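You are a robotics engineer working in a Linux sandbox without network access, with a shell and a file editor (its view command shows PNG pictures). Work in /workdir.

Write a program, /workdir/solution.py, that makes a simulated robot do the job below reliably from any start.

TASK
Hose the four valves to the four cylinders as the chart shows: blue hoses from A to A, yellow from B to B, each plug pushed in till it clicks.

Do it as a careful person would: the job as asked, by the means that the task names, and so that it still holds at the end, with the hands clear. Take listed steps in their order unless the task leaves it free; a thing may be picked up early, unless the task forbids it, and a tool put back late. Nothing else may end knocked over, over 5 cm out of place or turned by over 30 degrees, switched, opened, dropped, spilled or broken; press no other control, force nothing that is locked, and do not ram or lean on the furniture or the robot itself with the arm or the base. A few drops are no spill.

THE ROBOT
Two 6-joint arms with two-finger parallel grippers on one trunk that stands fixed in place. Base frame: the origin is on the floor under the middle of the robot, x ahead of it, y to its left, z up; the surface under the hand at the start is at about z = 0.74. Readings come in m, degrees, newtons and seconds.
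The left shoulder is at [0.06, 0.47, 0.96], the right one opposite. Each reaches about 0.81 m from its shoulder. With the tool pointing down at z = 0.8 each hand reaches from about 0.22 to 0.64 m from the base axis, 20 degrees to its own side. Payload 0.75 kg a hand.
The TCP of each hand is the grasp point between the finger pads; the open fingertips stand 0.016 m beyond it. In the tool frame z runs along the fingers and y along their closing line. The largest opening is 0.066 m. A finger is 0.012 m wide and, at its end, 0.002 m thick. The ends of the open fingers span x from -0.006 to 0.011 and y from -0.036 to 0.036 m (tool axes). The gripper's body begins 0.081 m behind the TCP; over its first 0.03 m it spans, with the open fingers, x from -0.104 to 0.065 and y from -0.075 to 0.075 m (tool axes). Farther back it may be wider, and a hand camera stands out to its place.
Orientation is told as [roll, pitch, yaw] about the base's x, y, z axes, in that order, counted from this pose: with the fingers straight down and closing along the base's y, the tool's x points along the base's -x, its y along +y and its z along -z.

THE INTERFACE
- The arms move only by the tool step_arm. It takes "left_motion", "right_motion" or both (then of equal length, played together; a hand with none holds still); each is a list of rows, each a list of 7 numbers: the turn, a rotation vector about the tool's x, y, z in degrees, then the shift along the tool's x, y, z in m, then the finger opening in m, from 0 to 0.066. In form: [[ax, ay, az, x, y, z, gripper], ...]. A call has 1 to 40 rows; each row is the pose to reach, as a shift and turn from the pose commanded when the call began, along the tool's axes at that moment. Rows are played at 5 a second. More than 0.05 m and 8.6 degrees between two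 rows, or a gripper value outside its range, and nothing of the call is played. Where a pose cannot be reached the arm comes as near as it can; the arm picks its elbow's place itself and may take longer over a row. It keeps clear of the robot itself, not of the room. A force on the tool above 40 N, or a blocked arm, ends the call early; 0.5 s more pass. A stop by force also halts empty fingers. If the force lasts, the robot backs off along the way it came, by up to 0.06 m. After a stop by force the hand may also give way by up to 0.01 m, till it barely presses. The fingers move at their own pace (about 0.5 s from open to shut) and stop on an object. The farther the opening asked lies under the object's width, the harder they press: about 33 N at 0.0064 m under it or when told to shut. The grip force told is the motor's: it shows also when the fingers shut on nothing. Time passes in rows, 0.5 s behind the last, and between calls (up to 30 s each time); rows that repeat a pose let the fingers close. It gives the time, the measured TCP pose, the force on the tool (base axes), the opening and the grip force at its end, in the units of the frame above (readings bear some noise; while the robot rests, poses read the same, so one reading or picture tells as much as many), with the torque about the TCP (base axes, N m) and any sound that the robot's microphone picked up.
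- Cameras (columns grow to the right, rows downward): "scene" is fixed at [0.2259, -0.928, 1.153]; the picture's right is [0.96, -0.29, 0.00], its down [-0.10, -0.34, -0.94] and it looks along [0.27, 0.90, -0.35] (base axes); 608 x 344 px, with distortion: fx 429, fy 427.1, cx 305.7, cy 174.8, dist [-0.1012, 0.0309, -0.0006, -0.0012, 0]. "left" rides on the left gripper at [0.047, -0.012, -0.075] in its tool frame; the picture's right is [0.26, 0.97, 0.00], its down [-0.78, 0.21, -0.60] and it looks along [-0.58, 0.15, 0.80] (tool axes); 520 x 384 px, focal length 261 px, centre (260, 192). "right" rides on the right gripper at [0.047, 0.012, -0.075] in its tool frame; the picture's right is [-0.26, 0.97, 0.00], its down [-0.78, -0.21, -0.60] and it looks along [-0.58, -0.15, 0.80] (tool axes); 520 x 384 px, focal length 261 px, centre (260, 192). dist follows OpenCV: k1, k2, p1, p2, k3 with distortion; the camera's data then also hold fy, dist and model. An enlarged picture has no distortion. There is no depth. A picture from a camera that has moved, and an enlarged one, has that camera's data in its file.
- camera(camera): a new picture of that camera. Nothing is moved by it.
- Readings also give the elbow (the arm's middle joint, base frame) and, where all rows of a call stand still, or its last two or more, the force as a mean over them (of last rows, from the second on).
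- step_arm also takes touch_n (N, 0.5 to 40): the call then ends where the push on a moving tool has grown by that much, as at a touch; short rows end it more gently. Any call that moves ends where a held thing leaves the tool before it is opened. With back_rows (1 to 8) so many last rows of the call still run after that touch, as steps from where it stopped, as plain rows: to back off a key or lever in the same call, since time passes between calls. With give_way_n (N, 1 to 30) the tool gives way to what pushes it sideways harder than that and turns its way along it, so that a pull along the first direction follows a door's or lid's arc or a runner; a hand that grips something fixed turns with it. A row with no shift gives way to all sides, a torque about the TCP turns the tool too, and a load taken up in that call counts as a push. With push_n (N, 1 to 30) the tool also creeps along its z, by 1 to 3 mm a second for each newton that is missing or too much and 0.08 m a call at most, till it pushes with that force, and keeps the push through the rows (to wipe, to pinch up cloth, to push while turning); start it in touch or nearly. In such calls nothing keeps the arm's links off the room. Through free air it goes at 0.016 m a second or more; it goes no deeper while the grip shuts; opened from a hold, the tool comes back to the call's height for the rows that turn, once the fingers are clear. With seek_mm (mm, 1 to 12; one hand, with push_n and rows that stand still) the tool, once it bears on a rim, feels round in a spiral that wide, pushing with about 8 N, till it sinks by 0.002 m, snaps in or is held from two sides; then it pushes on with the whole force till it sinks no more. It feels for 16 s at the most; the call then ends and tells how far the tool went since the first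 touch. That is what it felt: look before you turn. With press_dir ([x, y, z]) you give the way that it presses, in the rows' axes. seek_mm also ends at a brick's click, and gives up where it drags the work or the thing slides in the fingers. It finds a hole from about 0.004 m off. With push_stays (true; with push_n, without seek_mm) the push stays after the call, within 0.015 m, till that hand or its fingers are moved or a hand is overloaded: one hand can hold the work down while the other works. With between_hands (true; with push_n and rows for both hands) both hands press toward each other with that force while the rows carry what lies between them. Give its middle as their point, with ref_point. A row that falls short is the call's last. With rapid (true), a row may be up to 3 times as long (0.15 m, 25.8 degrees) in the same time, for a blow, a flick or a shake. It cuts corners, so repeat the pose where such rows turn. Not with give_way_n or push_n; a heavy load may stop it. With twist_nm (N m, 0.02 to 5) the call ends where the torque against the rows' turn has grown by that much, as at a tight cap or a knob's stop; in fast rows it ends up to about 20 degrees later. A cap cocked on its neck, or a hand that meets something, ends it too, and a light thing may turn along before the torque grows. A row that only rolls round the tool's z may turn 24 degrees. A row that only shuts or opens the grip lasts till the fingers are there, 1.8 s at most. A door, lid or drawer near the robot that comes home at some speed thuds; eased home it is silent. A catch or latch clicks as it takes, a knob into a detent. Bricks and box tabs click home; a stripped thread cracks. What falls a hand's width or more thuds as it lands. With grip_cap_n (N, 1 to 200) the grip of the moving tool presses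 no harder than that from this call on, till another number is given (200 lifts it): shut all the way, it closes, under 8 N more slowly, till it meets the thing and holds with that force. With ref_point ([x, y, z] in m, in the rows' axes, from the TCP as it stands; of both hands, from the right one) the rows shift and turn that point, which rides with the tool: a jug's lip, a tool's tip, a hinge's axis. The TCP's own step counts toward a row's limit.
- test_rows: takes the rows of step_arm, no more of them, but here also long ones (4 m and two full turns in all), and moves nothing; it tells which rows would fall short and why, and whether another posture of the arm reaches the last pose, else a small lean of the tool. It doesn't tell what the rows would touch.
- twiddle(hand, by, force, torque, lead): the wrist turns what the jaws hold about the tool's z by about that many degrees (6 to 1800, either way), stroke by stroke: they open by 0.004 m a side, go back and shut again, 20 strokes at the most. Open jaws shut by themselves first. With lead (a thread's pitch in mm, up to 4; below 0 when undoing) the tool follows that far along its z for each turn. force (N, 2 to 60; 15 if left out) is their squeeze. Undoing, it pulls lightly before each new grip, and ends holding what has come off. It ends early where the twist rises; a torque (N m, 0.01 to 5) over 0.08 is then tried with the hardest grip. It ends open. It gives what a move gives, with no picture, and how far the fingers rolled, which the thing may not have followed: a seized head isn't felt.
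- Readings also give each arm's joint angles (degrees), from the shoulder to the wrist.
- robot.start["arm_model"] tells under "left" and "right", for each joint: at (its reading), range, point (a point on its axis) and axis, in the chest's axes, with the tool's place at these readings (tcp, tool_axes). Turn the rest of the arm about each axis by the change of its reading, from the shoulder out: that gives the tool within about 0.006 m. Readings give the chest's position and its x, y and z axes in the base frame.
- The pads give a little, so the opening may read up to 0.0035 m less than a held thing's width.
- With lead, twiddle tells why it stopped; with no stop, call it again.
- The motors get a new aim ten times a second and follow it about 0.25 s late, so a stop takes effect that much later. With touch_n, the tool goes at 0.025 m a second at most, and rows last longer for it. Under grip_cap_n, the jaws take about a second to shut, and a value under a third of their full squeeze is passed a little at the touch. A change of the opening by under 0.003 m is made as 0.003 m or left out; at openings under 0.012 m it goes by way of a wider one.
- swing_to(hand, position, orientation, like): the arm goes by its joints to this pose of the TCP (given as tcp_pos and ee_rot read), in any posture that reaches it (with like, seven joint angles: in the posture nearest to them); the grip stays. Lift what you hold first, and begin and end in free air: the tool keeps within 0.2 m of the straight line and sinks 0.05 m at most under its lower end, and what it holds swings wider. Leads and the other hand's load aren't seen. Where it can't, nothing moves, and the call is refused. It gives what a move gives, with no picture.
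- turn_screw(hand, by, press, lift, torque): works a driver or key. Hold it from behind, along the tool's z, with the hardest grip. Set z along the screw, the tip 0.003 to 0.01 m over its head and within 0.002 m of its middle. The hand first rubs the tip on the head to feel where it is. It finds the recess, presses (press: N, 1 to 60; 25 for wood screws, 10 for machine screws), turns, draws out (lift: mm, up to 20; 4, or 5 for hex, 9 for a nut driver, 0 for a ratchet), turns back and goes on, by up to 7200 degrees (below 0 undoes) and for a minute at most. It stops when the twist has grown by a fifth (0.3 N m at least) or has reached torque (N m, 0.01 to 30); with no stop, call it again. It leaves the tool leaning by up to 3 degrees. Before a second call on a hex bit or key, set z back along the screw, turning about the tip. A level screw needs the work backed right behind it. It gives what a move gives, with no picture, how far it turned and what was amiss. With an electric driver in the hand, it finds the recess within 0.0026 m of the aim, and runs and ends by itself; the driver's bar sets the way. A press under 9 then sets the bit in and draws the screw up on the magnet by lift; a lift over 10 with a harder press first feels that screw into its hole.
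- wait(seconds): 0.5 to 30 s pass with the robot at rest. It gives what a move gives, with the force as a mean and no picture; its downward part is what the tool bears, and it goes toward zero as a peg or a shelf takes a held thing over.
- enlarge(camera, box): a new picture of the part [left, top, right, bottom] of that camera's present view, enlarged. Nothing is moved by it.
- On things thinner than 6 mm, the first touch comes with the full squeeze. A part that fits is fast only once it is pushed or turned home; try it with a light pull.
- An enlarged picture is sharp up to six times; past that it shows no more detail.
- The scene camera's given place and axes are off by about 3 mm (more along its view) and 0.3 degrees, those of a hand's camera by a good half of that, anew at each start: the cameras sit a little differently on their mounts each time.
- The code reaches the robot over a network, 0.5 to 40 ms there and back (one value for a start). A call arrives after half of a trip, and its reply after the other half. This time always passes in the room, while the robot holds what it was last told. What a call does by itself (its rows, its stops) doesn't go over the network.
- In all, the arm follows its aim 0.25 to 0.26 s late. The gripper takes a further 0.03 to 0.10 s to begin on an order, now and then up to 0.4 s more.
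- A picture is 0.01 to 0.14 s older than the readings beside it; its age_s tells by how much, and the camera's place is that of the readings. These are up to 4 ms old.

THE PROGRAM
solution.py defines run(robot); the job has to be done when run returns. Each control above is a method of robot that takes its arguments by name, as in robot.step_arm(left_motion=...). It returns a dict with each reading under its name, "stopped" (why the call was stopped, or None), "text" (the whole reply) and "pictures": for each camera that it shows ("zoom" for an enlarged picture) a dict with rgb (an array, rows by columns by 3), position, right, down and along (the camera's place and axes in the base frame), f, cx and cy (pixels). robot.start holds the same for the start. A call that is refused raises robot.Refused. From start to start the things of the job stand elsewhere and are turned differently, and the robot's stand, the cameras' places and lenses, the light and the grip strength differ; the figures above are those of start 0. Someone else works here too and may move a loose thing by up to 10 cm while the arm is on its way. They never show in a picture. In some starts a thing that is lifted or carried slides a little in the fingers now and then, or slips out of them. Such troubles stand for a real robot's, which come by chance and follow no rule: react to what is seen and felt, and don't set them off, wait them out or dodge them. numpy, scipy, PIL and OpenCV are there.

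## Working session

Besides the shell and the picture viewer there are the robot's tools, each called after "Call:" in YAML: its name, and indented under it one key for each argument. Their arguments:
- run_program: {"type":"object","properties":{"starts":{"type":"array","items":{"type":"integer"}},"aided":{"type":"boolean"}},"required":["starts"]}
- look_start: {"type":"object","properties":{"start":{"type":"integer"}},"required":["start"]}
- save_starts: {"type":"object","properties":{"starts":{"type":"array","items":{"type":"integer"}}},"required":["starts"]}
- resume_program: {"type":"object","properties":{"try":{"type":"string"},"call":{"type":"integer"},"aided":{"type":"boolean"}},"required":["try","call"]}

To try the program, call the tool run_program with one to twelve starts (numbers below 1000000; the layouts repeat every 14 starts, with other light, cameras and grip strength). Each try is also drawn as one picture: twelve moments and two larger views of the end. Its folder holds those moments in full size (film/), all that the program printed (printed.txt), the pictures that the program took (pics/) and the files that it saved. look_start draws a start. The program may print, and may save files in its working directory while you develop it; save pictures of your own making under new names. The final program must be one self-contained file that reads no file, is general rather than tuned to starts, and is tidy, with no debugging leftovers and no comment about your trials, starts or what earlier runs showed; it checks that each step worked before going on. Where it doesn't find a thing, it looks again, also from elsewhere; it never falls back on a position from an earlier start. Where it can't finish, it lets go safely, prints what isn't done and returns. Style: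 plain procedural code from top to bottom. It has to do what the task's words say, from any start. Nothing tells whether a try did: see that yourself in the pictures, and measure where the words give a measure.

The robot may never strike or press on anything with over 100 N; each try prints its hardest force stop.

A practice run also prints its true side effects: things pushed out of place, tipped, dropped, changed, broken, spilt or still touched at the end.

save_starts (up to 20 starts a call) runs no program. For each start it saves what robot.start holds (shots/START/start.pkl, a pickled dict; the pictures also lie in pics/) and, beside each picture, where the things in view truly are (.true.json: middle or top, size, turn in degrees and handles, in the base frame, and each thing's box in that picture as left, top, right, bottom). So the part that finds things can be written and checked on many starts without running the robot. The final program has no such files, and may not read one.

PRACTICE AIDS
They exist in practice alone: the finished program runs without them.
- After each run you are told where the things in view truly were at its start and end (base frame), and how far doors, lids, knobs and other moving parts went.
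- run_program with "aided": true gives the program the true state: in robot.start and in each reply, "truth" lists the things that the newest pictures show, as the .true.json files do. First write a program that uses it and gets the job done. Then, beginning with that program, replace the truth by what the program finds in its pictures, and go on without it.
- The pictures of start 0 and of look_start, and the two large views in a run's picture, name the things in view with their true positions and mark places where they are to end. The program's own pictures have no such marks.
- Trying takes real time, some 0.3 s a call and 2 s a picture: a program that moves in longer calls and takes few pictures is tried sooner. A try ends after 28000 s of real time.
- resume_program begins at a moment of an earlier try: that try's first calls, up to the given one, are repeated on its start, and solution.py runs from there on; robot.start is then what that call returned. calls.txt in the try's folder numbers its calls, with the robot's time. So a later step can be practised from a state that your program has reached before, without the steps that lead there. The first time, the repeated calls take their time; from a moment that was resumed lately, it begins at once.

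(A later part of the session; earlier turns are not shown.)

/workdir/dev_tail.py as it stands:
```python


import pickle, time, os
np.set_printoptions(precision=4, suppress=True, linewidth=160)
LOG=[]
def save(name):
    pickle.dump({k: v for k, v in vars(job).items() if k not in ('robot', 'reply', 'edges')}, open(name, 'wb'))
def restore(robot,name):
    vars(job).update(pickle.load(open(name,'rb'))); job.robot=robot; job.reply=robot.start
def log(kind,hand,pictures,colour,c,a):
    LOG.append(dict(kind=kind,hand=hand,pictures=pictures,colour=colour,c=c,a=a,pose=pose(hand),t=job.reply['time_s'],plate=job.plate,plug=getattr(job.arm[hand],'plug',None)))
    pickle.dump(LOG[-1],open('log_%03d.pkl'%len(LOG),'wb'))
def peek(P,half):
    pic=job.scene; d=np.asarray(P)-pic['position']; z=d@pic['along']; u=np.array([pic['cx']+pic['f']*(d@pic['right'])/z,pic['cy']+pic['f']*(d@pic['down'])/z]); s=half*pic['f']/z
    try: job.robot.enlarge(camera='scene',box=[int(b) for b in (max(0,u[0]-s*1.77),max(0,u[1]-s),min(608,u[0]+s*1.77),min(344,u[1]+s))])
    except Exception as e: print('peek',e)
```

Call:
run_program:
  starts: [1,11]

```text
start 1: the program ran to its end; ended at 121 s after 90 calls; force stops 3, the hardest at 49 N; side effects: none; picture: runs/015_start1/film.png
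truly, at the start (base frame, m): blue air hose middle [0.262, 0.3, 0.743]; blue hose plug middle [0.236, 0.202, 0.746], turned 4.0 degrees; blue hose plug middle [0.279, 0.2, 0.746], turned 11.0 degrees; blue air hose middle [0.372, 0.301, 0.745]; blue hose plug middle [0.346, 0.204, 0.746], turned 174.0 degrees; blue hose plug middle [0.382, 0.2, 0.746], turned 177.0 degrees; blue air hose middle [0.43, 0.269, 0.744]; blue hose plug middle [0.432, 0.171, 0.746], turned 16.0 degrees; blue hose plug middle [0.468, 0.172, 0.746], turned 13.0 degrees; blue air hose middle [0.525, 0.277, 0.743]; blue hose plug middle [0.545, 0.176, 0.746], turned 24.0 degrees; blue hose plug middle [0.584, 0.196, 0.746], turned 25.0 degrees; yellow air hose middle [0.269, -0.368, 0.743]; yellow hose plug middle [0.26, -0.267, 0.746], turned -3.0 degrees; yellow hose plug middle [0.304, -0.272, 0.746], turned 170.0 degrees; yellow air hose middle [0.348, -0.391, 0.743]
truly, at the end (base frame, m): blue air hose middle [0.262, 0.3, 0.743]; blue hose plug middle [0.236, 0.202, 0.746], turned 4.0 degrees; blue hose plug middle [0.279, 0.2, 0.746], turned 11.0 degrees; blue air hose middle [0.372, 0.301, 0.745]; blue hose plug middle [0.346, 0.204, 0.746], turned 174.0 degrees; blue hose plug middle [0.382, 0.2, 0.746], turned 177.0 degrees; blue air hose middle [0.43, 0.269, 0.744]; blue hose plug middle [0.432, 0.171, 0.746], turned 16.0 degrees; blue hose plug middle [0.468, 0.172, 0.746], turned 13.0 degrees; blue air hose middle [0.525, 0.277, 0.743]; blue hose plug middle [0.545, 0.176, 0.746], turned 24.0 degrees; blue hose plug middle [0.584, 0.196, 0.746], turned 25.0 degrees; yellow air hose middle [0.269, -0.368, 0.743]; yellow hose plug middle [0.26, -0.267, 0.746], turned -3.0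 degrees; yellow hose plug middle [0.304, -0.272, 0.746], turned 170.0 degrees; yellow air hose middle [0.348, -0.391, 0.743]
STOP stopped in row 9 (right hand): the force on the tool passed its limit at 44 N (the readings are from after the stop); the commanded pose is now the measured one
5 [ 0.   0.6  0.4 -0.   1.3  0. ] [ 0.  -0.1 -0.1] [ 0.   0.3 -0.1] [3.8, 0.6, 3.7] [-0.1, -0.25, -0.01]
10 [ 0.   1.2  0.8  0.   2.6 -0. ] [-0.1 -0.1 -0.1] [-0.   0.6 -0.2] [7.1, -0.7, 7.6] [0.01, -0.25, 0.02]
15 [ 0.   1.8  1.2  0.   3.8 -0. ] [-1.  -0.3 -0.7] [ 0.1  1.2 -0.3] [8.2, -1.1, 11.7] [-0.05, -0.33, 0.05]
20 [-0.   2.4  1.6  0.   5.1 -0. ] [-1.  -0.3 -0.8] [ 0.   1.6 -0.1] [7.2, -2.2, 15.2] [-0.01, -0.79, 0.06]
25 [ 0.   3.   2.   0.   6.3 -0. ] [-1.  -0.4 -1. ] [0.1 1.7 0.1] [11.6, -0.5, 19.2] [-0.12, -0.95, -0.03]
30 [-0.   3.6  2.4 -0.   7.5  0. ] [-1.  -0.5 -1.1] [ 0.   2.  -0.2] [14.5, -0.3, 22.5] [-0.11, -1.15, -0.02]
STOP stopped in row 9 (right hand): the force on the tool passed its limit at 44 N (the readings are from after the stop); the commanded pose is now the measured one
5 [ 0.   0.5  0.3 -0.2  1.1 -0. ] [ 0.2 -0.1 -0.1] [-0.2  0.3 -0.4] [-0.8, 1.6, 5.2] [0.05, -0.16, 0.05]
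10 [-0.   1.1  0.6 -0.4  2.1 -0. ] [ 0.3 -0.2 -0.2] [-0.4  0.4 -0.2] [-3.2, 1.0, 11.9] [0.16, -0.26, 0.1]
15 [ 0.   1.6  1.  -0.5  3.2 -0. ] [ 0.4 -0.3 -0.4] [-0.8  0.6 -0.3] [-1.5, 2.1, 17.6] [0.33, -0.3, 0.08]
20 [-0.   2.1  1.3 -0.7  4.2 -0. ] [ 0.8 -0.2 -0.4] [-1.6  0.7 -0.6] [1.1, -0.7, 21.3] [0.4, -0.22, 0.23]
25 [ 0.   2.7  1.6 -0.9  5.2 -0. ] [ 0.8 -0.3 -0.5] [-1.6  0.9 -0.7] [0.7, 1.7, 27.1] [0.45, -0.34, 0.23]
30 [ 0.   3.2  2.  -1.   6.2 -0. ] [ 1.  -0.4 -0.7] [-1.9  1.1 -0.8] [3.8, 1.5, 31.4] [0.53, -0.44, 0.23]
STOP stopped in row 4 (right hand): the force on the tool passed its limit at 49 N (the readings are from after the stop); the commanded pose is now the measured one

start 11: the program ran to its end; ended at 125 s after 90 calls; force stops 1, the hardest at 53 N; side effects: none; picture: runs/015_start11/film.png
truly, at the start (base frame, m): blue air hose middle [0.248, 0.381, 0.743]; blue hose plug middle [0.242, 0.279, 0.746], turned 16.0 degrees; blue hose plug middle [0.286, 0.286, 0.746], turned 24.0 degrees; blue air hose middle [0.384, 0.374, 0.744]; blue hose plug middle [0.352, 0.268, 0.746], turned 169.0 degrees; blue hose plug middle [0.396, 0.283, 0.746], turned 171.0 degrees; blue air hose middle [0.45, 0.364, 0.743]; blue hose plug middle [0.428, 0.265, 0.746], turned 177.0 degrees; blue hose plug middle [0.472, 0.265, 0.746], turned 13.0 degrees; blue air hose middle [0.573, 0.351, 0.743]; blue hose plug middle [0.585, 0.25, 0.746], turned 26.0 degrees; blue hose plug middle [0.627, 0.265, 0.746], turned 33.0 degrees; yellow air hose middle [0.262, -0.247, 0.743]; yellow hose plug middle [0.243, -0.147, 0.746], turned 2.0 degrees; yellow hose plug middle [0.287, -0.148, 0.746], turned 176.0 degrees; yellow air hose middle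 [0.36, -0.286, 0.744]
truly, at the end (base frame, m): blue air hose middle [0.248, 0.381, 0.743]; blue hose plug middle [0.242, 0.279, 0.746], turned 16.0 degrees; blue hose plug middle [0.286, 0.286, 0.746], turned 24.0 degrees; blue air hose middle [0.384, 0.374, 0.744]; blue hose plug middle [0.352, 0.268, 0.746], turned 169.0 degrees; blue hose plug middle [0.396, 0.283, 0.746], turned 171.0 degrees; blue air hose middle [0.45, 0.364, 0.743]; blue hose plug middle [0.428, 0.265, 0.746], turned 177.0 degrees; blue hose plug middle [0.472, 0.265, 0.746], turned 13.0 degrees; blue air hose middle [0.573, 0.351, 0.743]; blue hose plug middle [0.585, 0.25, 0.746], turned 26.0 degrees; blue hose plug middle [0.627, 0.265, 0.746], turned 33.0 degrees; yellow air hose middle [0.262, -0.247, 0.743]; yellow hose plug middle [0.243, -0.147, 0.746], turned 2.0 degrees; yellow hose plug middle [0.287, -0.148, 0.746], turned 176.0 degrees; yellow air hose middle [0.36, -0.286, 0.744]
BRANCH right [ -3.7707  56.2224 108.556  -20.1487 -34.0841  18.6896] [  -2.9224   38.3709  115.7928  153.8665   25.4621 -152.5962]
5 [ 0.   0.6  0.4 -0.1 -1.2 -0. ] [-0.2  0.1  0.2] [ 0.1  0.1 -0.1] [-3.3, 0.4, 15.4] [-0.01, -0.17, 0.01]
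10 [ 0.   1.1  0.7 -0.1 -2.5  0. ] [-0.2  0.1  0.1] [ 0.   0.3 -0.2] [3.2, -0.9, 19.8] [0.13, -0.23, 0.05]
15 [-0.   1.7  1.1 -0.2 -3.7 -0. ] [-0.4  0.3  0.2] [ 0.2  0.6 -0.3] [6.5, 0.1, 17.4] [0.31, -0.71, 0.12]
20 [ 0.   2.3  1.5 -0.3 -4.9 -0. ] [-0.4  0.4  0.4] [0.3 0.8 0. ] [12.2, 1.6, 18.9] [0.32, -0.87, -0.02]
25 [-0.   2.8  1.8 -0.3 -6.1  0. ] [-0.6  0.5  0.3] [ 0.4  1.1 -0. ] [16.8, 2.5, 19.1] [0.35, -1.2, 0.0]
30 [-0.   3.4  2.2 -0.4 -7.2  0. ] [-0.6  0.5  0.2] [ 0.3  1.3 -0. ] [19.2, 2.7, 22.6] [0.37, -1.41, 0.0]
BRANCH right [-17.3554  32.7614 114.7456 -75.0338 -31.1142  42.0851] [ -17.0002   18.8164  113.9103   80.5594   30.2599 -108.5097]
STOP stopped in row 21 (right hand): the force on the tool passed its limit at 53 N (the readings are from after the stop); the commanded pose is now the measured one
5 [-0.   0.5  0.3 -0.1 -1.   0. ] [-0.  -0.  -0.2] [-0.1  0.3 -0.1] [-0.2, 1.1, 4.3] [0.04, -0.19, 0.04]
10 [-0.   1.   0.6 -0.3 -2.  -0. ] [-0.   0.1 -0.4] [-0.7  0.7 -0.2] [-0.6, 0.3, 9.9] [0.19, -0.2, 0.11]
15 [-0.   1.5  0.9 -0.4 -3.  -0. ] [ 0.2 -0.1 -0.6] [-1.   0.7 -0.3] [1.6, -0.3, 16.7] [0.17, -0.08, 0.06]
20 [-0.   2.   1.3 -0.5 -4.  -0. ] [ 0.1  0.5 -0.8] [-1.3  1.  -0.1] [0.6, 2.6, 17.7] [0.26, -0.47, 0.09]
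25 [-0.   2.5  1.6 -0.6 -5.  -0. ] [ 0.4  0.1 -1. ] [-1.8  1.1 -0.3] [3.8, 1.0, 25.5] [0.33, -0.24, 0.09]
30 [-0.   3.   1.9 -0.7 -6.  -0. ] [ 0.1  0.6 -1.1] [-1.8  1.6 -0.2] [2.5, 4.3, 26.9] [0.35, -0.66, 0.19]
```

```bash
cd /workdir && ls && cat mk.sh && cat src/a_arm.py
```

```text
D.pkl
D2.pkl
board.py
cal.py
dev.py
dev_tail.py
fitdims.py
fitq.py
fitq2.py
lib.py
lib0.py
lib1.py
lib2.py
m.png
m_scene.png
mk.sh
mont.py
pics
plug.py
runs
shots
sim.py
solution.py
src
start0
state1.pkl
t.py
tail.py
tl.py
#!/bin/bash
# usage: mk.sh tail.py  -> solution.py ; also lib.py (no tail)
cat src/[a-w]_*.py > lib.py
cat lib.py dev_tail.py $1 > solution.py
"""Hoses four valves to four cylinders with two arms.

Both arms are first calibrated against the plate, so that they work in one true frame. For each
hose, one hand takes a plug off the table and lets the other plug hang, the second hand takes that
one, and each hand pushes its plug home. Lengths are in metres and angles in degrees.
"""
import itertools
from types import SimpleNamespace

import cv2
import numpy as np
from scipy.optimize import least_squares, linear_sum_assignment
from scipy.spatial.transform import Rotation

MM = 0.001
TABLE = 0.74
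UP = np.array([0.0, 0.0, 1.0])
HANDS = ("left", "right")
OTHER = {"left": "right", "right": "left"}
SIDE = {"left": 1, "right": -1}

job = SimpleNamespace()


# ---------------------------------------------------------------- geometry

def unit(v):
    v = np.asarray(v, float)
    return v / np.linalg.norm(v, axis=-1, keepdims=True)


def rot_y(angle):
    c, s = np.cos(np.radians(angle)), np.sin(np.radians(angle))
    return np.array([[c, 0, s], [0, 1, 0], [-s, 0, c]])


def rot_z(angle):
    c, s = np.cos(np.radians(angle)), np.sin(np.radians(angle))
    return np.array([[c, -s, 0], [s, c, 0], [0, 0, 1]])


def rot(vector):
    return cv2.Rodrigues(np.radians(np.asarray(vector, float)))[0]


def turn(A, B):
    """The rotation vector that takes axes A to axes B, in A's axes."""
    return Rotation.from_matrix(A.T @ B).as_rotvec(degrees=True)


def angle_between(a, b):
    return np.degrees(np.arccos(np.clip(unit(a) @ unit(b), -1, 1)))


def level(azimuth):
    return rot_z(azimuth)[:, 0]


def azimuth_of(v):
    return np.degrees(np.arctan2(v[1], v[0]))


def wrap(angle):
    return (angle + 180) % 360 - 180


def slanted(axis, toward, slant):
    """Tool axes whose z leans from `axis` toward `toward`, with the camera on the side of `axis`."""
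    toward = unit(toward - axis * (axis @ toward))
    c, s = np.cos(np.radians(slant)), np.sin(np.radians(slant))
    x, z = s * axis - c * toward, c * axis + s * toward
    return np.c_[x, np.cross(z, x), z]


# ---------------------------------------------------------------- the arms

UPPER_ARM, FOREARM, HAND_LENGTH = np.array([0.0595, 0, 0.3]), 0.3, 0.1998
JOINT_LOW = np.array([-175, -104, 2, -175, -105, -175])
JOINT_HIGH = np.array([175, 70, 178, 175, 126, 175])
JOINT_PLAY = np.array([0.28, 0.8, 0.55, 0.28, 0.3, 0.42])
TOOL_DOWN = np.diag([-1.0, 1.0, -1.0])
WIDE_OPEN = 0.066


def shoulder(hand):
    return np.array([0.06, 0.47 * SIDE[hand], 0.96])


def heading(hand, point):
    return azimuth_of(point - shoulder(hand))


def read_pose(hand, q):
    """The tool pose that the robot reports at joint readings q."""
    s = -SIDE[hand]
    R = rot_z(s * q[0]) @ rot_y(q[1])
    p = shoulder(hand) + R @ UPPER_ARM
    R = R @ rot_y(q[2])
    p = p + R[:, 2] * FOREARM
    R = R @ rot_z(s * q[3]) @ rot_y(q[4]) @ rot_z(s * q[5])
    return p + R[:, 2] * HAND_LENGTH, R


def read_joints(hand, p, R):
    """Both wrist postures that give this reported pose; none if it is out of reach."""
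    s, upper = -SIDE[hand], np.linalg.norm(UPPER_ARM)
    w = p - R[:, 2] * HAND_LENGTH - shoulder(hand)
    cosine = (w @ w - upper ** 2 - FOREARM ** 2) / (2 * upper * FOREARM)
    if abs(cosine) > 1:
        return []
    bend, crank = np.arccos(cosine), np.arctan2(UPPER_ARM[0], UPPER_ARM[2])
    lift = np.arctan2(np.hypot(w[0], w[1]), w[2]) - np.arctan2(FOREARM * np.sin(bend), upper + FOREARM * cosine)
    yaw, pitch, elbow = azimuth_of(w), np.degrees(lift - crank), np.degrees(bend + crank)
    M = (rot_z(yaw) @ rot_y(pitch + elbow)).T @ R
    swivel, wrist, roll = azimuth_of(M[:, 2]), angle_between(M[:, 2], UP), azimuth_of([-M[2, 0], M[2, 1]])
    return [np.array([s * yaw, pitch, elbow, s * wrap(swivel + flip), sign * wrist, s * wrap(roll + flip)])
            for flip, sign in ((0, 1), (180, -1))]


def nearest(postures, q):
    return min(postures, key=lambda c: np.abs(c - q).sum())


def true_pose(hand, q, errors=None):
    """The tool's true pose; errors are six joint offsets and the shift and turn of the shoulder."""
    e = job.arm[hand].errors if errors is None else errors
    p, R = read_pose(hand, q + e[:6])
    B = rot(e[9:12])
    return shoulder(hand) + e[6:9] * MM + B @ (p - shoulder(hand)), B @ R


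def postures(hand, p, R, margin=3):
    """The joint readings, inside the joints' ranges, that put the tool truly at this pose."""
    e = job.arm[hand].errors
    B = rot(e[9:12])
    found = read_joints(hand, shoulder(hand) + B.T @ (p - shoulder(hand) - e[6:9] * MM), B.T @ R)
    return [q for q in (c - e[:6] for c in found) if np.all((q > JOINT_LOW + margin) & (q < JOINT_HIGH - margin))]


def reported(hand):
    R = Rotation.from_euler("xyz", job.reply[hand + "_ee_rot"], degrees=True).as_matrix() @ TOOL_DOWN
    return np.array(job.reply[hand + "_tcp_pos"]), R


def joints(hand):
    q = np.delete(job.reply[hand + "_joint angles"], 2)
    return nearest(read_joints(hand, *reported(hand)) or [q], q)


def pose(hand):
    return true_pose(hand, joints(hand))


def opening(hand):
    return job.reply[hand + "_opening"]


def sag(hand, q):
    """How far the command has to lead the joints against gravity."""
    radius = np.linalg.norm((read_pose(hand, q)[0] - shoulder(hand))[:2])
    return np.array([0, -2.35 * radius, -0.3, 0, -0.45, 0])


# ---------------------------------------------------------------- motion

def play(paths, **options):
    """Plays lists of commanded joint angles, one list for each moving hand; False if it is stopped."""
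    length = max(len(path) for path in paths.values())
    for first in range(0, length, 40):
        motions = {}
        for hand, path in paths.items():
            arm, path = job.arm[hand], (list(path) + [path[-1]] * length)[first:min(first + 40, length)]
            p0, R0 = read_pose(hand, arm.command)
            motions[hand + "_motion"] = [np.r_[turn(R0, R), R0.T @ (p - p0), arm.opening].tolist()
                                         for p, R in (read_pose(hand, q) for q in path)]
            arm.command = path[-1]
        job.reply = job.robot.step_arm(**motions, **options)
        if job.reply["stopped"]:
            print('STOP', job.reply["stopped"])  #DEV
            for hand in paths:
                job.arm[hand].command = joints(hand)
            return False
    for hand in paths:
        arm = job.arm[hand]
        if np.abs(arm.command - joints(hand)).max() > 60:
            print('BRANCH', hand, arm.command, joints(hand))  #DEV
            arm.command = nearest(read_joints(hand, *read_pose(hand, arm.command)), joints(hand))
    return True


def rows_needed(hand, start, end, step):
    poses = [read_pose(hand, q) for q in np.linspace(start, end, 7)]
    longest = max(max(np.linalg.norm(b[0] - a[0]) / step, np.linalg.norm(turn(a[1], b[1])) / 7.5)
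                  for a, b in zip(poses, poses[1:]))
    return int(max(6 * longest, np.abs(end - start).max() / 12)) + 1


def travel(routes, step=0.035, **options):
    """Moves one or both arms through lists of postures, leg by leg in step with each other."""
    paths = {hand: [job.arm[hand].command] for hand in routes}
    for leg in range(max(len(route) for route in routes.values())):
        ends = {hand: route[min(leg, len(route) - 1)] for hand, route in routes.items()}
        ends = {hand: q + sag(hand, q) for hand, q in ends.items()}
        count = max(rows_needed(hand, paths[hand][-1], ends[hand], step) for hand in routes)
        for hand, path in paths.items():
            path.extend(np.linspace(path[-1], ends[hand], count + 1)[1:])
    return play({hand: path[1:] + path[-1:] for hand, path in paths.items()}, **options)


def reach(hand, p, R, near=None):
    """The posture for a true pose that lies nearest to another (or the present one); None if there is none."""
    found = postures(hand, p, R)
    return nearest(found, joints(hand) if near is None else near) if found else None


def settle(hand, p, R, along, tolerance=0.0008, tries=3):
    """Comes to a true pose from one side of each joint's play, again if it misses; gives the miss."""
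    goal = reach(hand, p, R)
    before = reach(hand, p - 0.005 * along, R, goal)
    way = np.where(before <= goal, 1, -1)
    lead = sag(hand, goal) + JOINT_PLAY * way
    for _ in range(tries):
        past = (joints(hand) - goal) * way > -0.3
        end = goal + lead
        run_up = end - way * np.where(past, 2 * JOINT_PLAY + 0.5, 0.5)
        start = job.arm[hand].command
        path = list(np.linspace(start, run_up, rows_needed(hand, start, run_up, 0.015) + 1)[1:])
        arrived = play({hand: path + list(np.linspace(run_up, end, 4)) + [end]})
        miss, lead = pose(hand)[0] - p, end - joints(hand)
        print('  settle', hand, np.round(miss * 1000, 1), np.round(joints(hand) - goal, 2))  #DEV
        if not arrived or np.linalg.norm(miss) < tolerance:
            break
    return miss


def glide(hand, p, R, step=0.008, **options):
    """Goes on in a straight line to a true pose, keeping the command's present lead."""
    start, q = pose(hand), joints(hand)
    lead, swing = job.arm[hand].command - q, turn(start[1], R)
    count = int(max(np.linalg.norm(p - start[0]) / step, np.linalg.norm(swing) / 5)) + 1
    path = []
    for k in np.arange(1, count + 1) / count:
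        q = nearest(postures(hand, start[0] + k * (p - start[0]), start[1] @ rot(k * swing), 0) or [q], q)
        path.append(q + lead)
    return play({hand: path + path[-1:]}, **options)


def grip(hand, width, rows=3):
    job.arm[hand].opening = width
    play({hand: [job.arm[hand].command] * rows})


def begin(robot):
    job.robot, job.reply, job.arm, job.views = robot, robot.start, {}, []
    job.plate = None
    for hand in HANDS:
        p, R = reported(hand)
        picture = robot.start["pictures"][hand]
        mount = R.T @ (picture["position"] - p), R.T @ np.c_[picture["right"], picture["down"], picture["along"]]
        job.arm[hand] = SimpleNamespace(command=joints(hand), opening=WIDE_OPEN, mount=mount, errors=np.zeros(18))


# ---------------------------------------------------------------- pictures

def camera_pose(hand, q, errors=None):
    """A hand camera's true place and axes; the last six errors are the shift and turn of its mount."""
    e = job.arm[hand].errors if errors is None else errors
    p, R = true_pose(hand, q, e)
    place, axes = job.arm[hand].mount
    return p + R @ (place + e[12:15] * MM), R @ rot(e[15:18]) @ axes


def developed(hand, shot):
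    """A hand camera's picture with the true pose from which it was taken."""
    place, axes = job.arm[hand].mount
    R = np.c_[shot["right"], shot["down"], shot["along"]] @ axes.T
    q = nearest(read_joints(hand, shot["position"] - R @ place, R) or [joints(hand)], joints(hand))
    return SimpleNamespace(rgb=shot["rgb"], f=shot["f"], centre=np.array([shot["cx"], shot["cy"]]),
                           q=q, camera=camera_pose(hand, q))


def shoot(hand):
    return developed(hand, job.robot.camera(camera=hand)["pictures"][hand])


def close_up(hand, point, radius):
    """An enlarged picture round a point, or as near to it as the camera sees."""
    whole = job.robot.start["pictures"][hand]
    place, axes = camera_pose(hand, joints(hand))
    x, size = (point - place) @ axes, np.array(whole["rgb"].shape[1::-1])
    scale = whole["f"] / max(x[2], MM)
    half = size / 2 * np.clip(2 * radius * scale / size[1], 1 / 6, 1)
    middle = np.clip(x[:2] * scale + [whole["cx"], whole["cy"]], half, size - half)
    box = np.rint(np.r_[middle - half, middle + half]).astype(int).tolist()
    return developed(hand, job.robot.enlarge(camera=hand, box=box)["pictures"]["zoom"])


def project(picture, points, camera=None):
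    place, axes = camera or picture.camera
    x = (points - place) @ axes
    return x[..., :2] / np.maximum(x[..., 2:], 1e-6) * picture.f + picture.centre


def rays(picture, pixels, camera=None):
    return np.c_[(pixels - picture.centre) / picture.f, np.ones(len(pixels))] @ (camera or picture.camera)[1].T


def inside(picture, pixels, margin=0):
    return np.all((pixels > margin) & (pixels < np.array(picture.rgb.shape[1::-1]) - margin), axis=-1)


def smooth(image, sigma):
    return cv2.GaussianBlur(image.astype(np.float32), (0, 0), sigma)


def sample(image, pixels):
    u = np.clip(pixels - 0.5, -9, 9999).astype(np.float32)
    return cv2.remap(image, u[..., 0], u[..., 1], cv2.INTER_LINEAR, borderMode=cv2.BORDER_REPLICATE)


def aimed(hand, R, target, distance, pixel=(0, -60)):
    """Where the tool must be for its camera to see the target at a pixel, counted from the middle."""
    place, axes = job.arm[hand].mount
    return target - R @ (place + distance * axes @ unit([*pixel, job.robot.start["pictures"][hand]["f"]]))


def peak_offset(before, at, after):
    return np.clip(0.5 * (before - after) / np.minimum(before - 2 * at + after, -1e-6), -1, 1)
```

```bash
cd /workdir && cat src/b_plate.py
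```

```text
# ---------------------------------------------------------------- the plate

# The plate's frame starts on the table under the middle of its near edge. Its parts are in mm.
VALVE_Y, CYLINDER_Y = (72, 24, -24, -72), (120, 40, -40, -120)
VALVE_X, CYLINDER_X = {"A": 92.5, "B": 46.5}, {"A": 166.5, "B": 244.6}
VALVE_TOP, CYLINDER_TOP = 53.0, 54.3
PLATE_LENGTH, PLATE_HALF_WIDTH = 296.4, 162.0
PLATE_MIDDLE = np.array([130, 0, 40]) * MM
SHADES = dict(table=(115, 118, 118), plate=(105, 103, 100), metal=(150, 148, 145), barrel=(150, 148, 145),
              blue=(40, 90, 145), black=(25, 25, 25), white=(200, 198, 190), orange=(215, 175, 135),
              collar=(185, 185, 183), hole=(70, 70, 70), steel=(95, 92, 88))


def plate_parts():
    """Boxes (x0, x1, y0, y1, z0, z1, shade) and upright rounds (x, y, radius, z0, z1, shade)."""
    boxes = [(0, PLATE_LENGTH, -PLATE_HALF_WIDTH, PLATE_HALF_WIDTH, 0, 6, "plate"),
             (31.4, 107, -97.2, 97.2, 6, 14.8, "metal")]
    rounds, ports = [], []
    for y in VALVE_Y:
        boxes += [(33.5, 105, y - 13.7, y + 13.7, 14.8, 35.7, "blue"),
                  (5.6, 33.5, y - 13.7, y + 13.7, 10.8, 35.7, "black"),
                  (8.3, 28.7, y - 13.3, y + 13.3, 35.7, 35.8, "white")]
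        ports += [(x, y, VALVE_TOP) for x in VALVE_X.values()]
    for y in CYLINDER_Y:
        boxes += [(x - 11.8, x + 11.8, y - 14.7, y + 14.7, 6, 35.4, "metal") for x in CYLINDER_X.values()]
        boxes += [(x - 8.2, x + 8.2, y + 18.8, y + 35.2, 6, 6.1, "white") for x in (166.6, 281.1)]
        boxes += [(178.3, 232.8, y - 11.8, y + 11.8, 11, 29.4, "barrel"),
                  (199.5, 221.8, y - 28.2, y + 28.2, 35.3, 35.8, "orange")]
        ports += [(x, y, CYLINDER_TOP) for x in CYLINDER_X.values()]
    for x, y, top in ports:
        rounds += [(x, y, 7.7, 35.5, top - 2.5, "steel"), (x, y, 8.1, top - 2.5, top, "collar"),
                   (x, y, 3.4, top, top + 0.05, "hole")]
    for s in (-1, 1):
        boxes += [(x - 9.2, x + 9.2, s * 116.1 - 9.2, s * 116.1 + 9.2, 6, 6.1, "white") for x in VALVE_X.values()]
        rounds += [(x, s * 147.8, 5.1, 6, 9.4, "black") for x in (13.6, 109.5)]
    return boxes, rounds


def plate_model():
    """The parts as arrays, with points and tangents along their upper edges."""
    boxes, rounds = plate_parts()
    edges = []
    for x0, x1, y0, y1, _, z, shade in boxes:
        corners = np.array([[x0, y0, z], [x1, y0, z], [x1, y1, z], [x0, y1, z]], float)
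        for a, b in zip(corners, np.roll(corners, -1, axis=0)):
            count = max(3, int(np.linalg.norm(b - a) / (12 if shade == "plate" else 4)))
            if shade != "barrel":
                edges += [(point, unit(b - a)) for point in np.linspace(a, b, count + 2)[1:-1]]
    for x, y, radius, _, z, shade in rounds:
        if shade != "steel":
            edges += [([x, y, z] + radius * level(a), level(a + 90)) for a in range(0, 360, 30)]
    names = [part[-1] for part in boxes + rounds] + ["table"]
    return SimpleNamespace(boxes=np.array([b[:6] for b in boxes]) * MM, rounds=np.array([r[:5] for r in rounds]) * MM,
                           names=np.array(names), shades=np.array([SHADES[name] for name in names], float),
                           points=np.array([e[0] for e in edges]) * MM, tangents=np.array([e[1] for e in edges]))


PLATE = plate_model()


def cast(origin, directions):
    """For each ray in the plate's frame: how far it gets, which part it meets, and whether on its top."""
    d = np.where(np.abs(directions) < 1e-9, 1e-9, directions)
    a, b = ((PLATE.boxes[:, k::2] - origin)[None] / d[:, None] for k in (0, 1))
    low = np.minimum(a, b)
    enter = low.max(2)
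    on_box = np.where((enter <= np.maximum(a, b).min(2)) & (enter > 0), enter, np.inf)
    box_top = low[:, :, 2] >= enter
    offset = origin[:2] - PLATE.rounds[:, :2]
    square, cross = (d[:, :2] ** 2).sum(1)[:, None], d[:, :2] @ offset.T
    gap = cross ** 2 - square * ((offset ** 2).sum(1) - PLATE.rounds[:, 2] ** 2)
    root = np.sqrt(np.maximum(gap, 0))
    a, b = ((PLATE.rounds[:, k] - origin[2]) / d[:, 2:] for k in (3, 4))
    enter = np.maximum((-cross - root) / square, np.minimum(a, b))
    leave = np.minimum((-cross + root) / square, np.maximum(a, b))
    on_round = np.where((gap > 0) & (enter <= leave) & (enter > 0), enter, np.inf)
    distance = np.c_[on_box, on_round, np.full(len(d), 1e3)]
    top = np.c_[box_top, np.minimum(a, b) >= enter, np.ones(len(d), bool)]
    ray, part = np.arange(len(d)), distance.argmin(1)
    return distance[ray, part], part, top[ray, part]


def visible_edges(picture, camera):
    """Edge points that should show, with their normals in the picture and the contrast to expect."""
    shown = np.flatnonzero(inside(picture, project(picture, PLATE.points, camera), 4))
    shown = shown[cast(camera[0], PLATE.points[shown] - camera[0])[0] > 0.995]
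    points = PLATE.points[shown]
    pixels = project(picture, points, camera)
    normals = unit(project(picture, points + 1e-4 * PLATE.tangents[shown], camera) - pixels)[:, ::-1] * [1, -1]
    contrast, grey = 0, True
    for side in (1, -1):
        _, part, top = cast(camera[0], rays(picture, pixels + 1.2 * side * normals, camera))
        contrast = contrast + side * np.log(PLATE.shades[part] * np.where(top, 1, 0.65)[:, None] + 15)
        grey = grey & np.isin(PLATE.names[part], ["metal", "barrel", "plate", "table"])
    strong = (np.linalg.norm(contrast, axis=1) > 0.5) & ~grey
    return points[strong], normals[strong], contrast[strong]


def find_edges(image, pixels, normals, contrast, search):
    """How far along each normal the expected edge lies, and how clear it is."""
    steps = np.arange(-search - 2, search + 2.01, 0.5)
    strip = sample(image, pixels[:, None] + steps[None, :, None] * normals[:, None])
    steps, size, rows = steps[2:-2], np.linalg.norm(contrast, axis=1), np.arange(len(pixels))
    change = np.log(strip[:, 4:] + 15) - np.log(strip[:, :-4] + 15)
    score = np.einsum("ijk,ik->ij", change, contrast / size[:, None])
    score -= 0.5 * np.sqrt(np.maximum((change ** 2).sum(2) - score ** 2, 0))
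    peaks = (score >= np.roll(score, 1, 1)) & (score >= np.roll(score, -1, 1))
    best = (np.minimum(score, 0.45 * size[:, None]) * (1 - 0.5 * (steps / search) ** 2) * peaks).argmax(1)
    clear = np.clip((score[rows, best] / size - 0.08) / 0.2, 0, 1)
    slope = np.einsum("ijk,ik->ij", strip[:, 4:] - strip[:, :-4], contrast)
    best = np.where(np.abs(np.arange(len(steps)) - best[:, None]) <= 2, slope, -np.inf).argmax(1)
    best = np.clip(best, 1, len(steps) - 2)
    return steps[best] + 0.5 * peak_offset(*(slope[rows, best + k] for k in (-1, 0, 1))), clear


def track_plate(picture, camera, searches=(10, 7, 5, 3, 2, 2)):
    """Refines a camera's pose in the plate's frame; also gives how many edge points fit, and their share."""
    def nudged(x):
        R = rot(np.degrees(x[3:]))
        return pivot + R @ (camera[0] - pivot) + x[:3], R @ camera[1]

    image, total = smooth(picture.rgb, 0.7), np.zeros(6)
    for search in searches:
        points, normals, contrast = visible_edges(picture, camera)
        if len(points) < 60:
            return camera, 0, 0
        pixels, pivot = project(picture, points, camera), points.mean(0)
        offsets, clear = find_edges(image, pixels, normals, contrast, search)
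        goals = pixels + normals * offsets[:, None]
        stiffness = np.diag(np.repeat([search / 0.01, search / 0.08], 3) ** 2)
        for spread in (0.6, 0.6, 0.3, 0.3):
            pixels = project(picture, points, camera)
            miss = ((goals - pixels) * normals).sum(1)
            J = np.stack([((project(picture, points, nudged(x)) - pixels) * normals).sum(1) / 1e-4
                          for x in 1e-4 * np.eye(6)], 1)
            weights = clear / (1 + (miss / (search * spread)) ** 2) ** 2
            x = np.linalg.solve(J.T @ (J * weights[:, None]) + stiffness, J.T @ (weights * miss) - stiffness @ total)
            total += x
            camera = nudged(x)
    fitting = (clear * (np.abs(miss) < 1)).sum()
    return camera, fitting, fitting / len(points)


def spot_plate(picture):
    """A rough pose of the plate, from the blue valves and the orange tags."""
    cell = 0.004
    xs, ys = np.arange(0.1, 0.9, cell), np.arange(-0.45, 0.45, cell)
    pixels = project(picture, np.stack(np.meshgrid(xs, ys, [TABLE + 0.035], indexing="ij"), -1)[:, :, 0])
    seen = inside(picture, pixels)
    flat = sample(smooth(np.log(picture.rgb + 15.0), 0.8), pixels)
    hue = flat[..., 2] - flat[..., 0]
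    hue -= np.median(hue[seen]) if seen.any() else 0
    maps = dict(blue=np.clip((hue - 0.3) / 0.2, 0, 1), orange=np.clip((-hue - 0.12) / 0.1, 0, 1) * (hue > -0.7))
    grid = np.stack(np.meshgrid(*[np.arange(-48, 49) * cell] * 2, indexing="ij"), -1)
    best = (-np.inf,)
    for yaw in range(-30, 31, 2):
        x, y = np.moveaxis(grid @ rot_z(yaw)[:2, :2] + PLATE_MIDDLE[:2], -1, 0)
        score = 0
        for name, found in maps.items():
            mask = smooth(sum((x > b[0]) & (x < b[1]) & (y > b[2]) & (y < b[3])
                              for b in PLATE.boxes[PLATE.names[:len(PLATE.boxes)] == name]), 1)
            score = score + cv2.filter2D(np.float32(found * seen), -1, mask - 0.8 * smooth(mask, 4),
                                         borderType=cv2.BORDER_CONSTANT)
        i, j = np.unravel_index(score.argmax(), score.shape)
        if score[i, j] > best[0]:
            best = score[i, j], np.array([xs[i], ys[j], TABLE]) - PLATE_MIDDLE[0] * level(yaw), rot_z(yaw)
    return best[1:]


def on_plate(x, y, z):
    return job.plate[0] + job.plate[1] @ np.array([x, y, z]) * MM


def note_plate(hand, picture, rough=False):
    """Measures the plate in a hand's picture and keeps that for the calibration; False if it doesn't show."""
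    guesses = [job.plate] if job.plate else []
    if rough:
        origin, axes = spot_plate(picture)
        pitch = VALVE_Y[0] - VALVE_Y[1]
        guesses += [(origin + axes @ [x * MM, y * MM, 0], axes)
                    for x, y in ((0, 0), (10, 0), (-10, 0), (0, 10), (0, -10), (0, pitch), (0, -pitch))]
    place, look = picture.camera
    camera, fitting, share = max((track_plate(picture, (axes.T @ (place - origin), axes.T @ look))
                                  for origin, axes in guesses), key=lambda result: result[1])
    if share < 0.6: print('  plate', hand, int(fitting), round(share, 2))  #DEV
    if fitting < 200 or share < 0.42:
        return False
    job.views.append((hand, picture.q, camera))
    return True


def calibrate():
    """Fits both arms' errors and the plate's pose to all views of the plate; gives the misses in mm."""
    spread = np.r_[500, 500, 1, 0.1, 0.1, 30, np.tile(np.repeat([3, 3, 2, 0.3, 1.5, 0.2], 3), 2)]
    noise = np.repeat([0.3, 0.06], 3)

    def unpack(x):
        return (x[:3] * MM + [0.3, 0, TABLE], rot(x[3:6])), dict(zip(HANDS, x[6:].reshape(2, -1)))

    def misses(x):
        (origin, axes), errors = unpack(x)
        rows = []
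        for hand, q, (seen_place, seen_look) in job.views:
            place, look = camera_pose(hand, q, errors[hand])
            R = look @ seen_look.T
            shift = place + R @ (PLATE_MIDDLE - seen_place) - origin - axes @ PLATE_MIDDLE
            rows.append(np.r_[shift / MM, np.degrees(cv2.Rodrigues(axes.T @ R)[0][:, 0])])
        return np.array(rows)

    x, weights = np.zeros(len(spread)), np.ones((len(job.views), 1))
    for _ in range(3):
        x = least_squares(lambda x: np.r_[(weights * misses(x) / noise).ravel(), x / spread], x, method="lm",
                          x_scale=np.minimum(spread, 3), ftol=1e-4).x
        weights = 1 / np.sqrt(1 + (misses(x) / noise / 3) ** 2).max(1, keepdims=True)
    job.plate, errors = unpack(x)
    for hand in HANDS:
        job.arm[hand].errors = errors[hand]
    if len(job.views) >= 14: print('  calibrated', np.round(x[:6], 2), np.round(np.linalg.norm(misses(x)[:, :3], axis=1), 1))  #DEV
    return np.linalg.norm(misses(x)[:, :3], axis=1)
```

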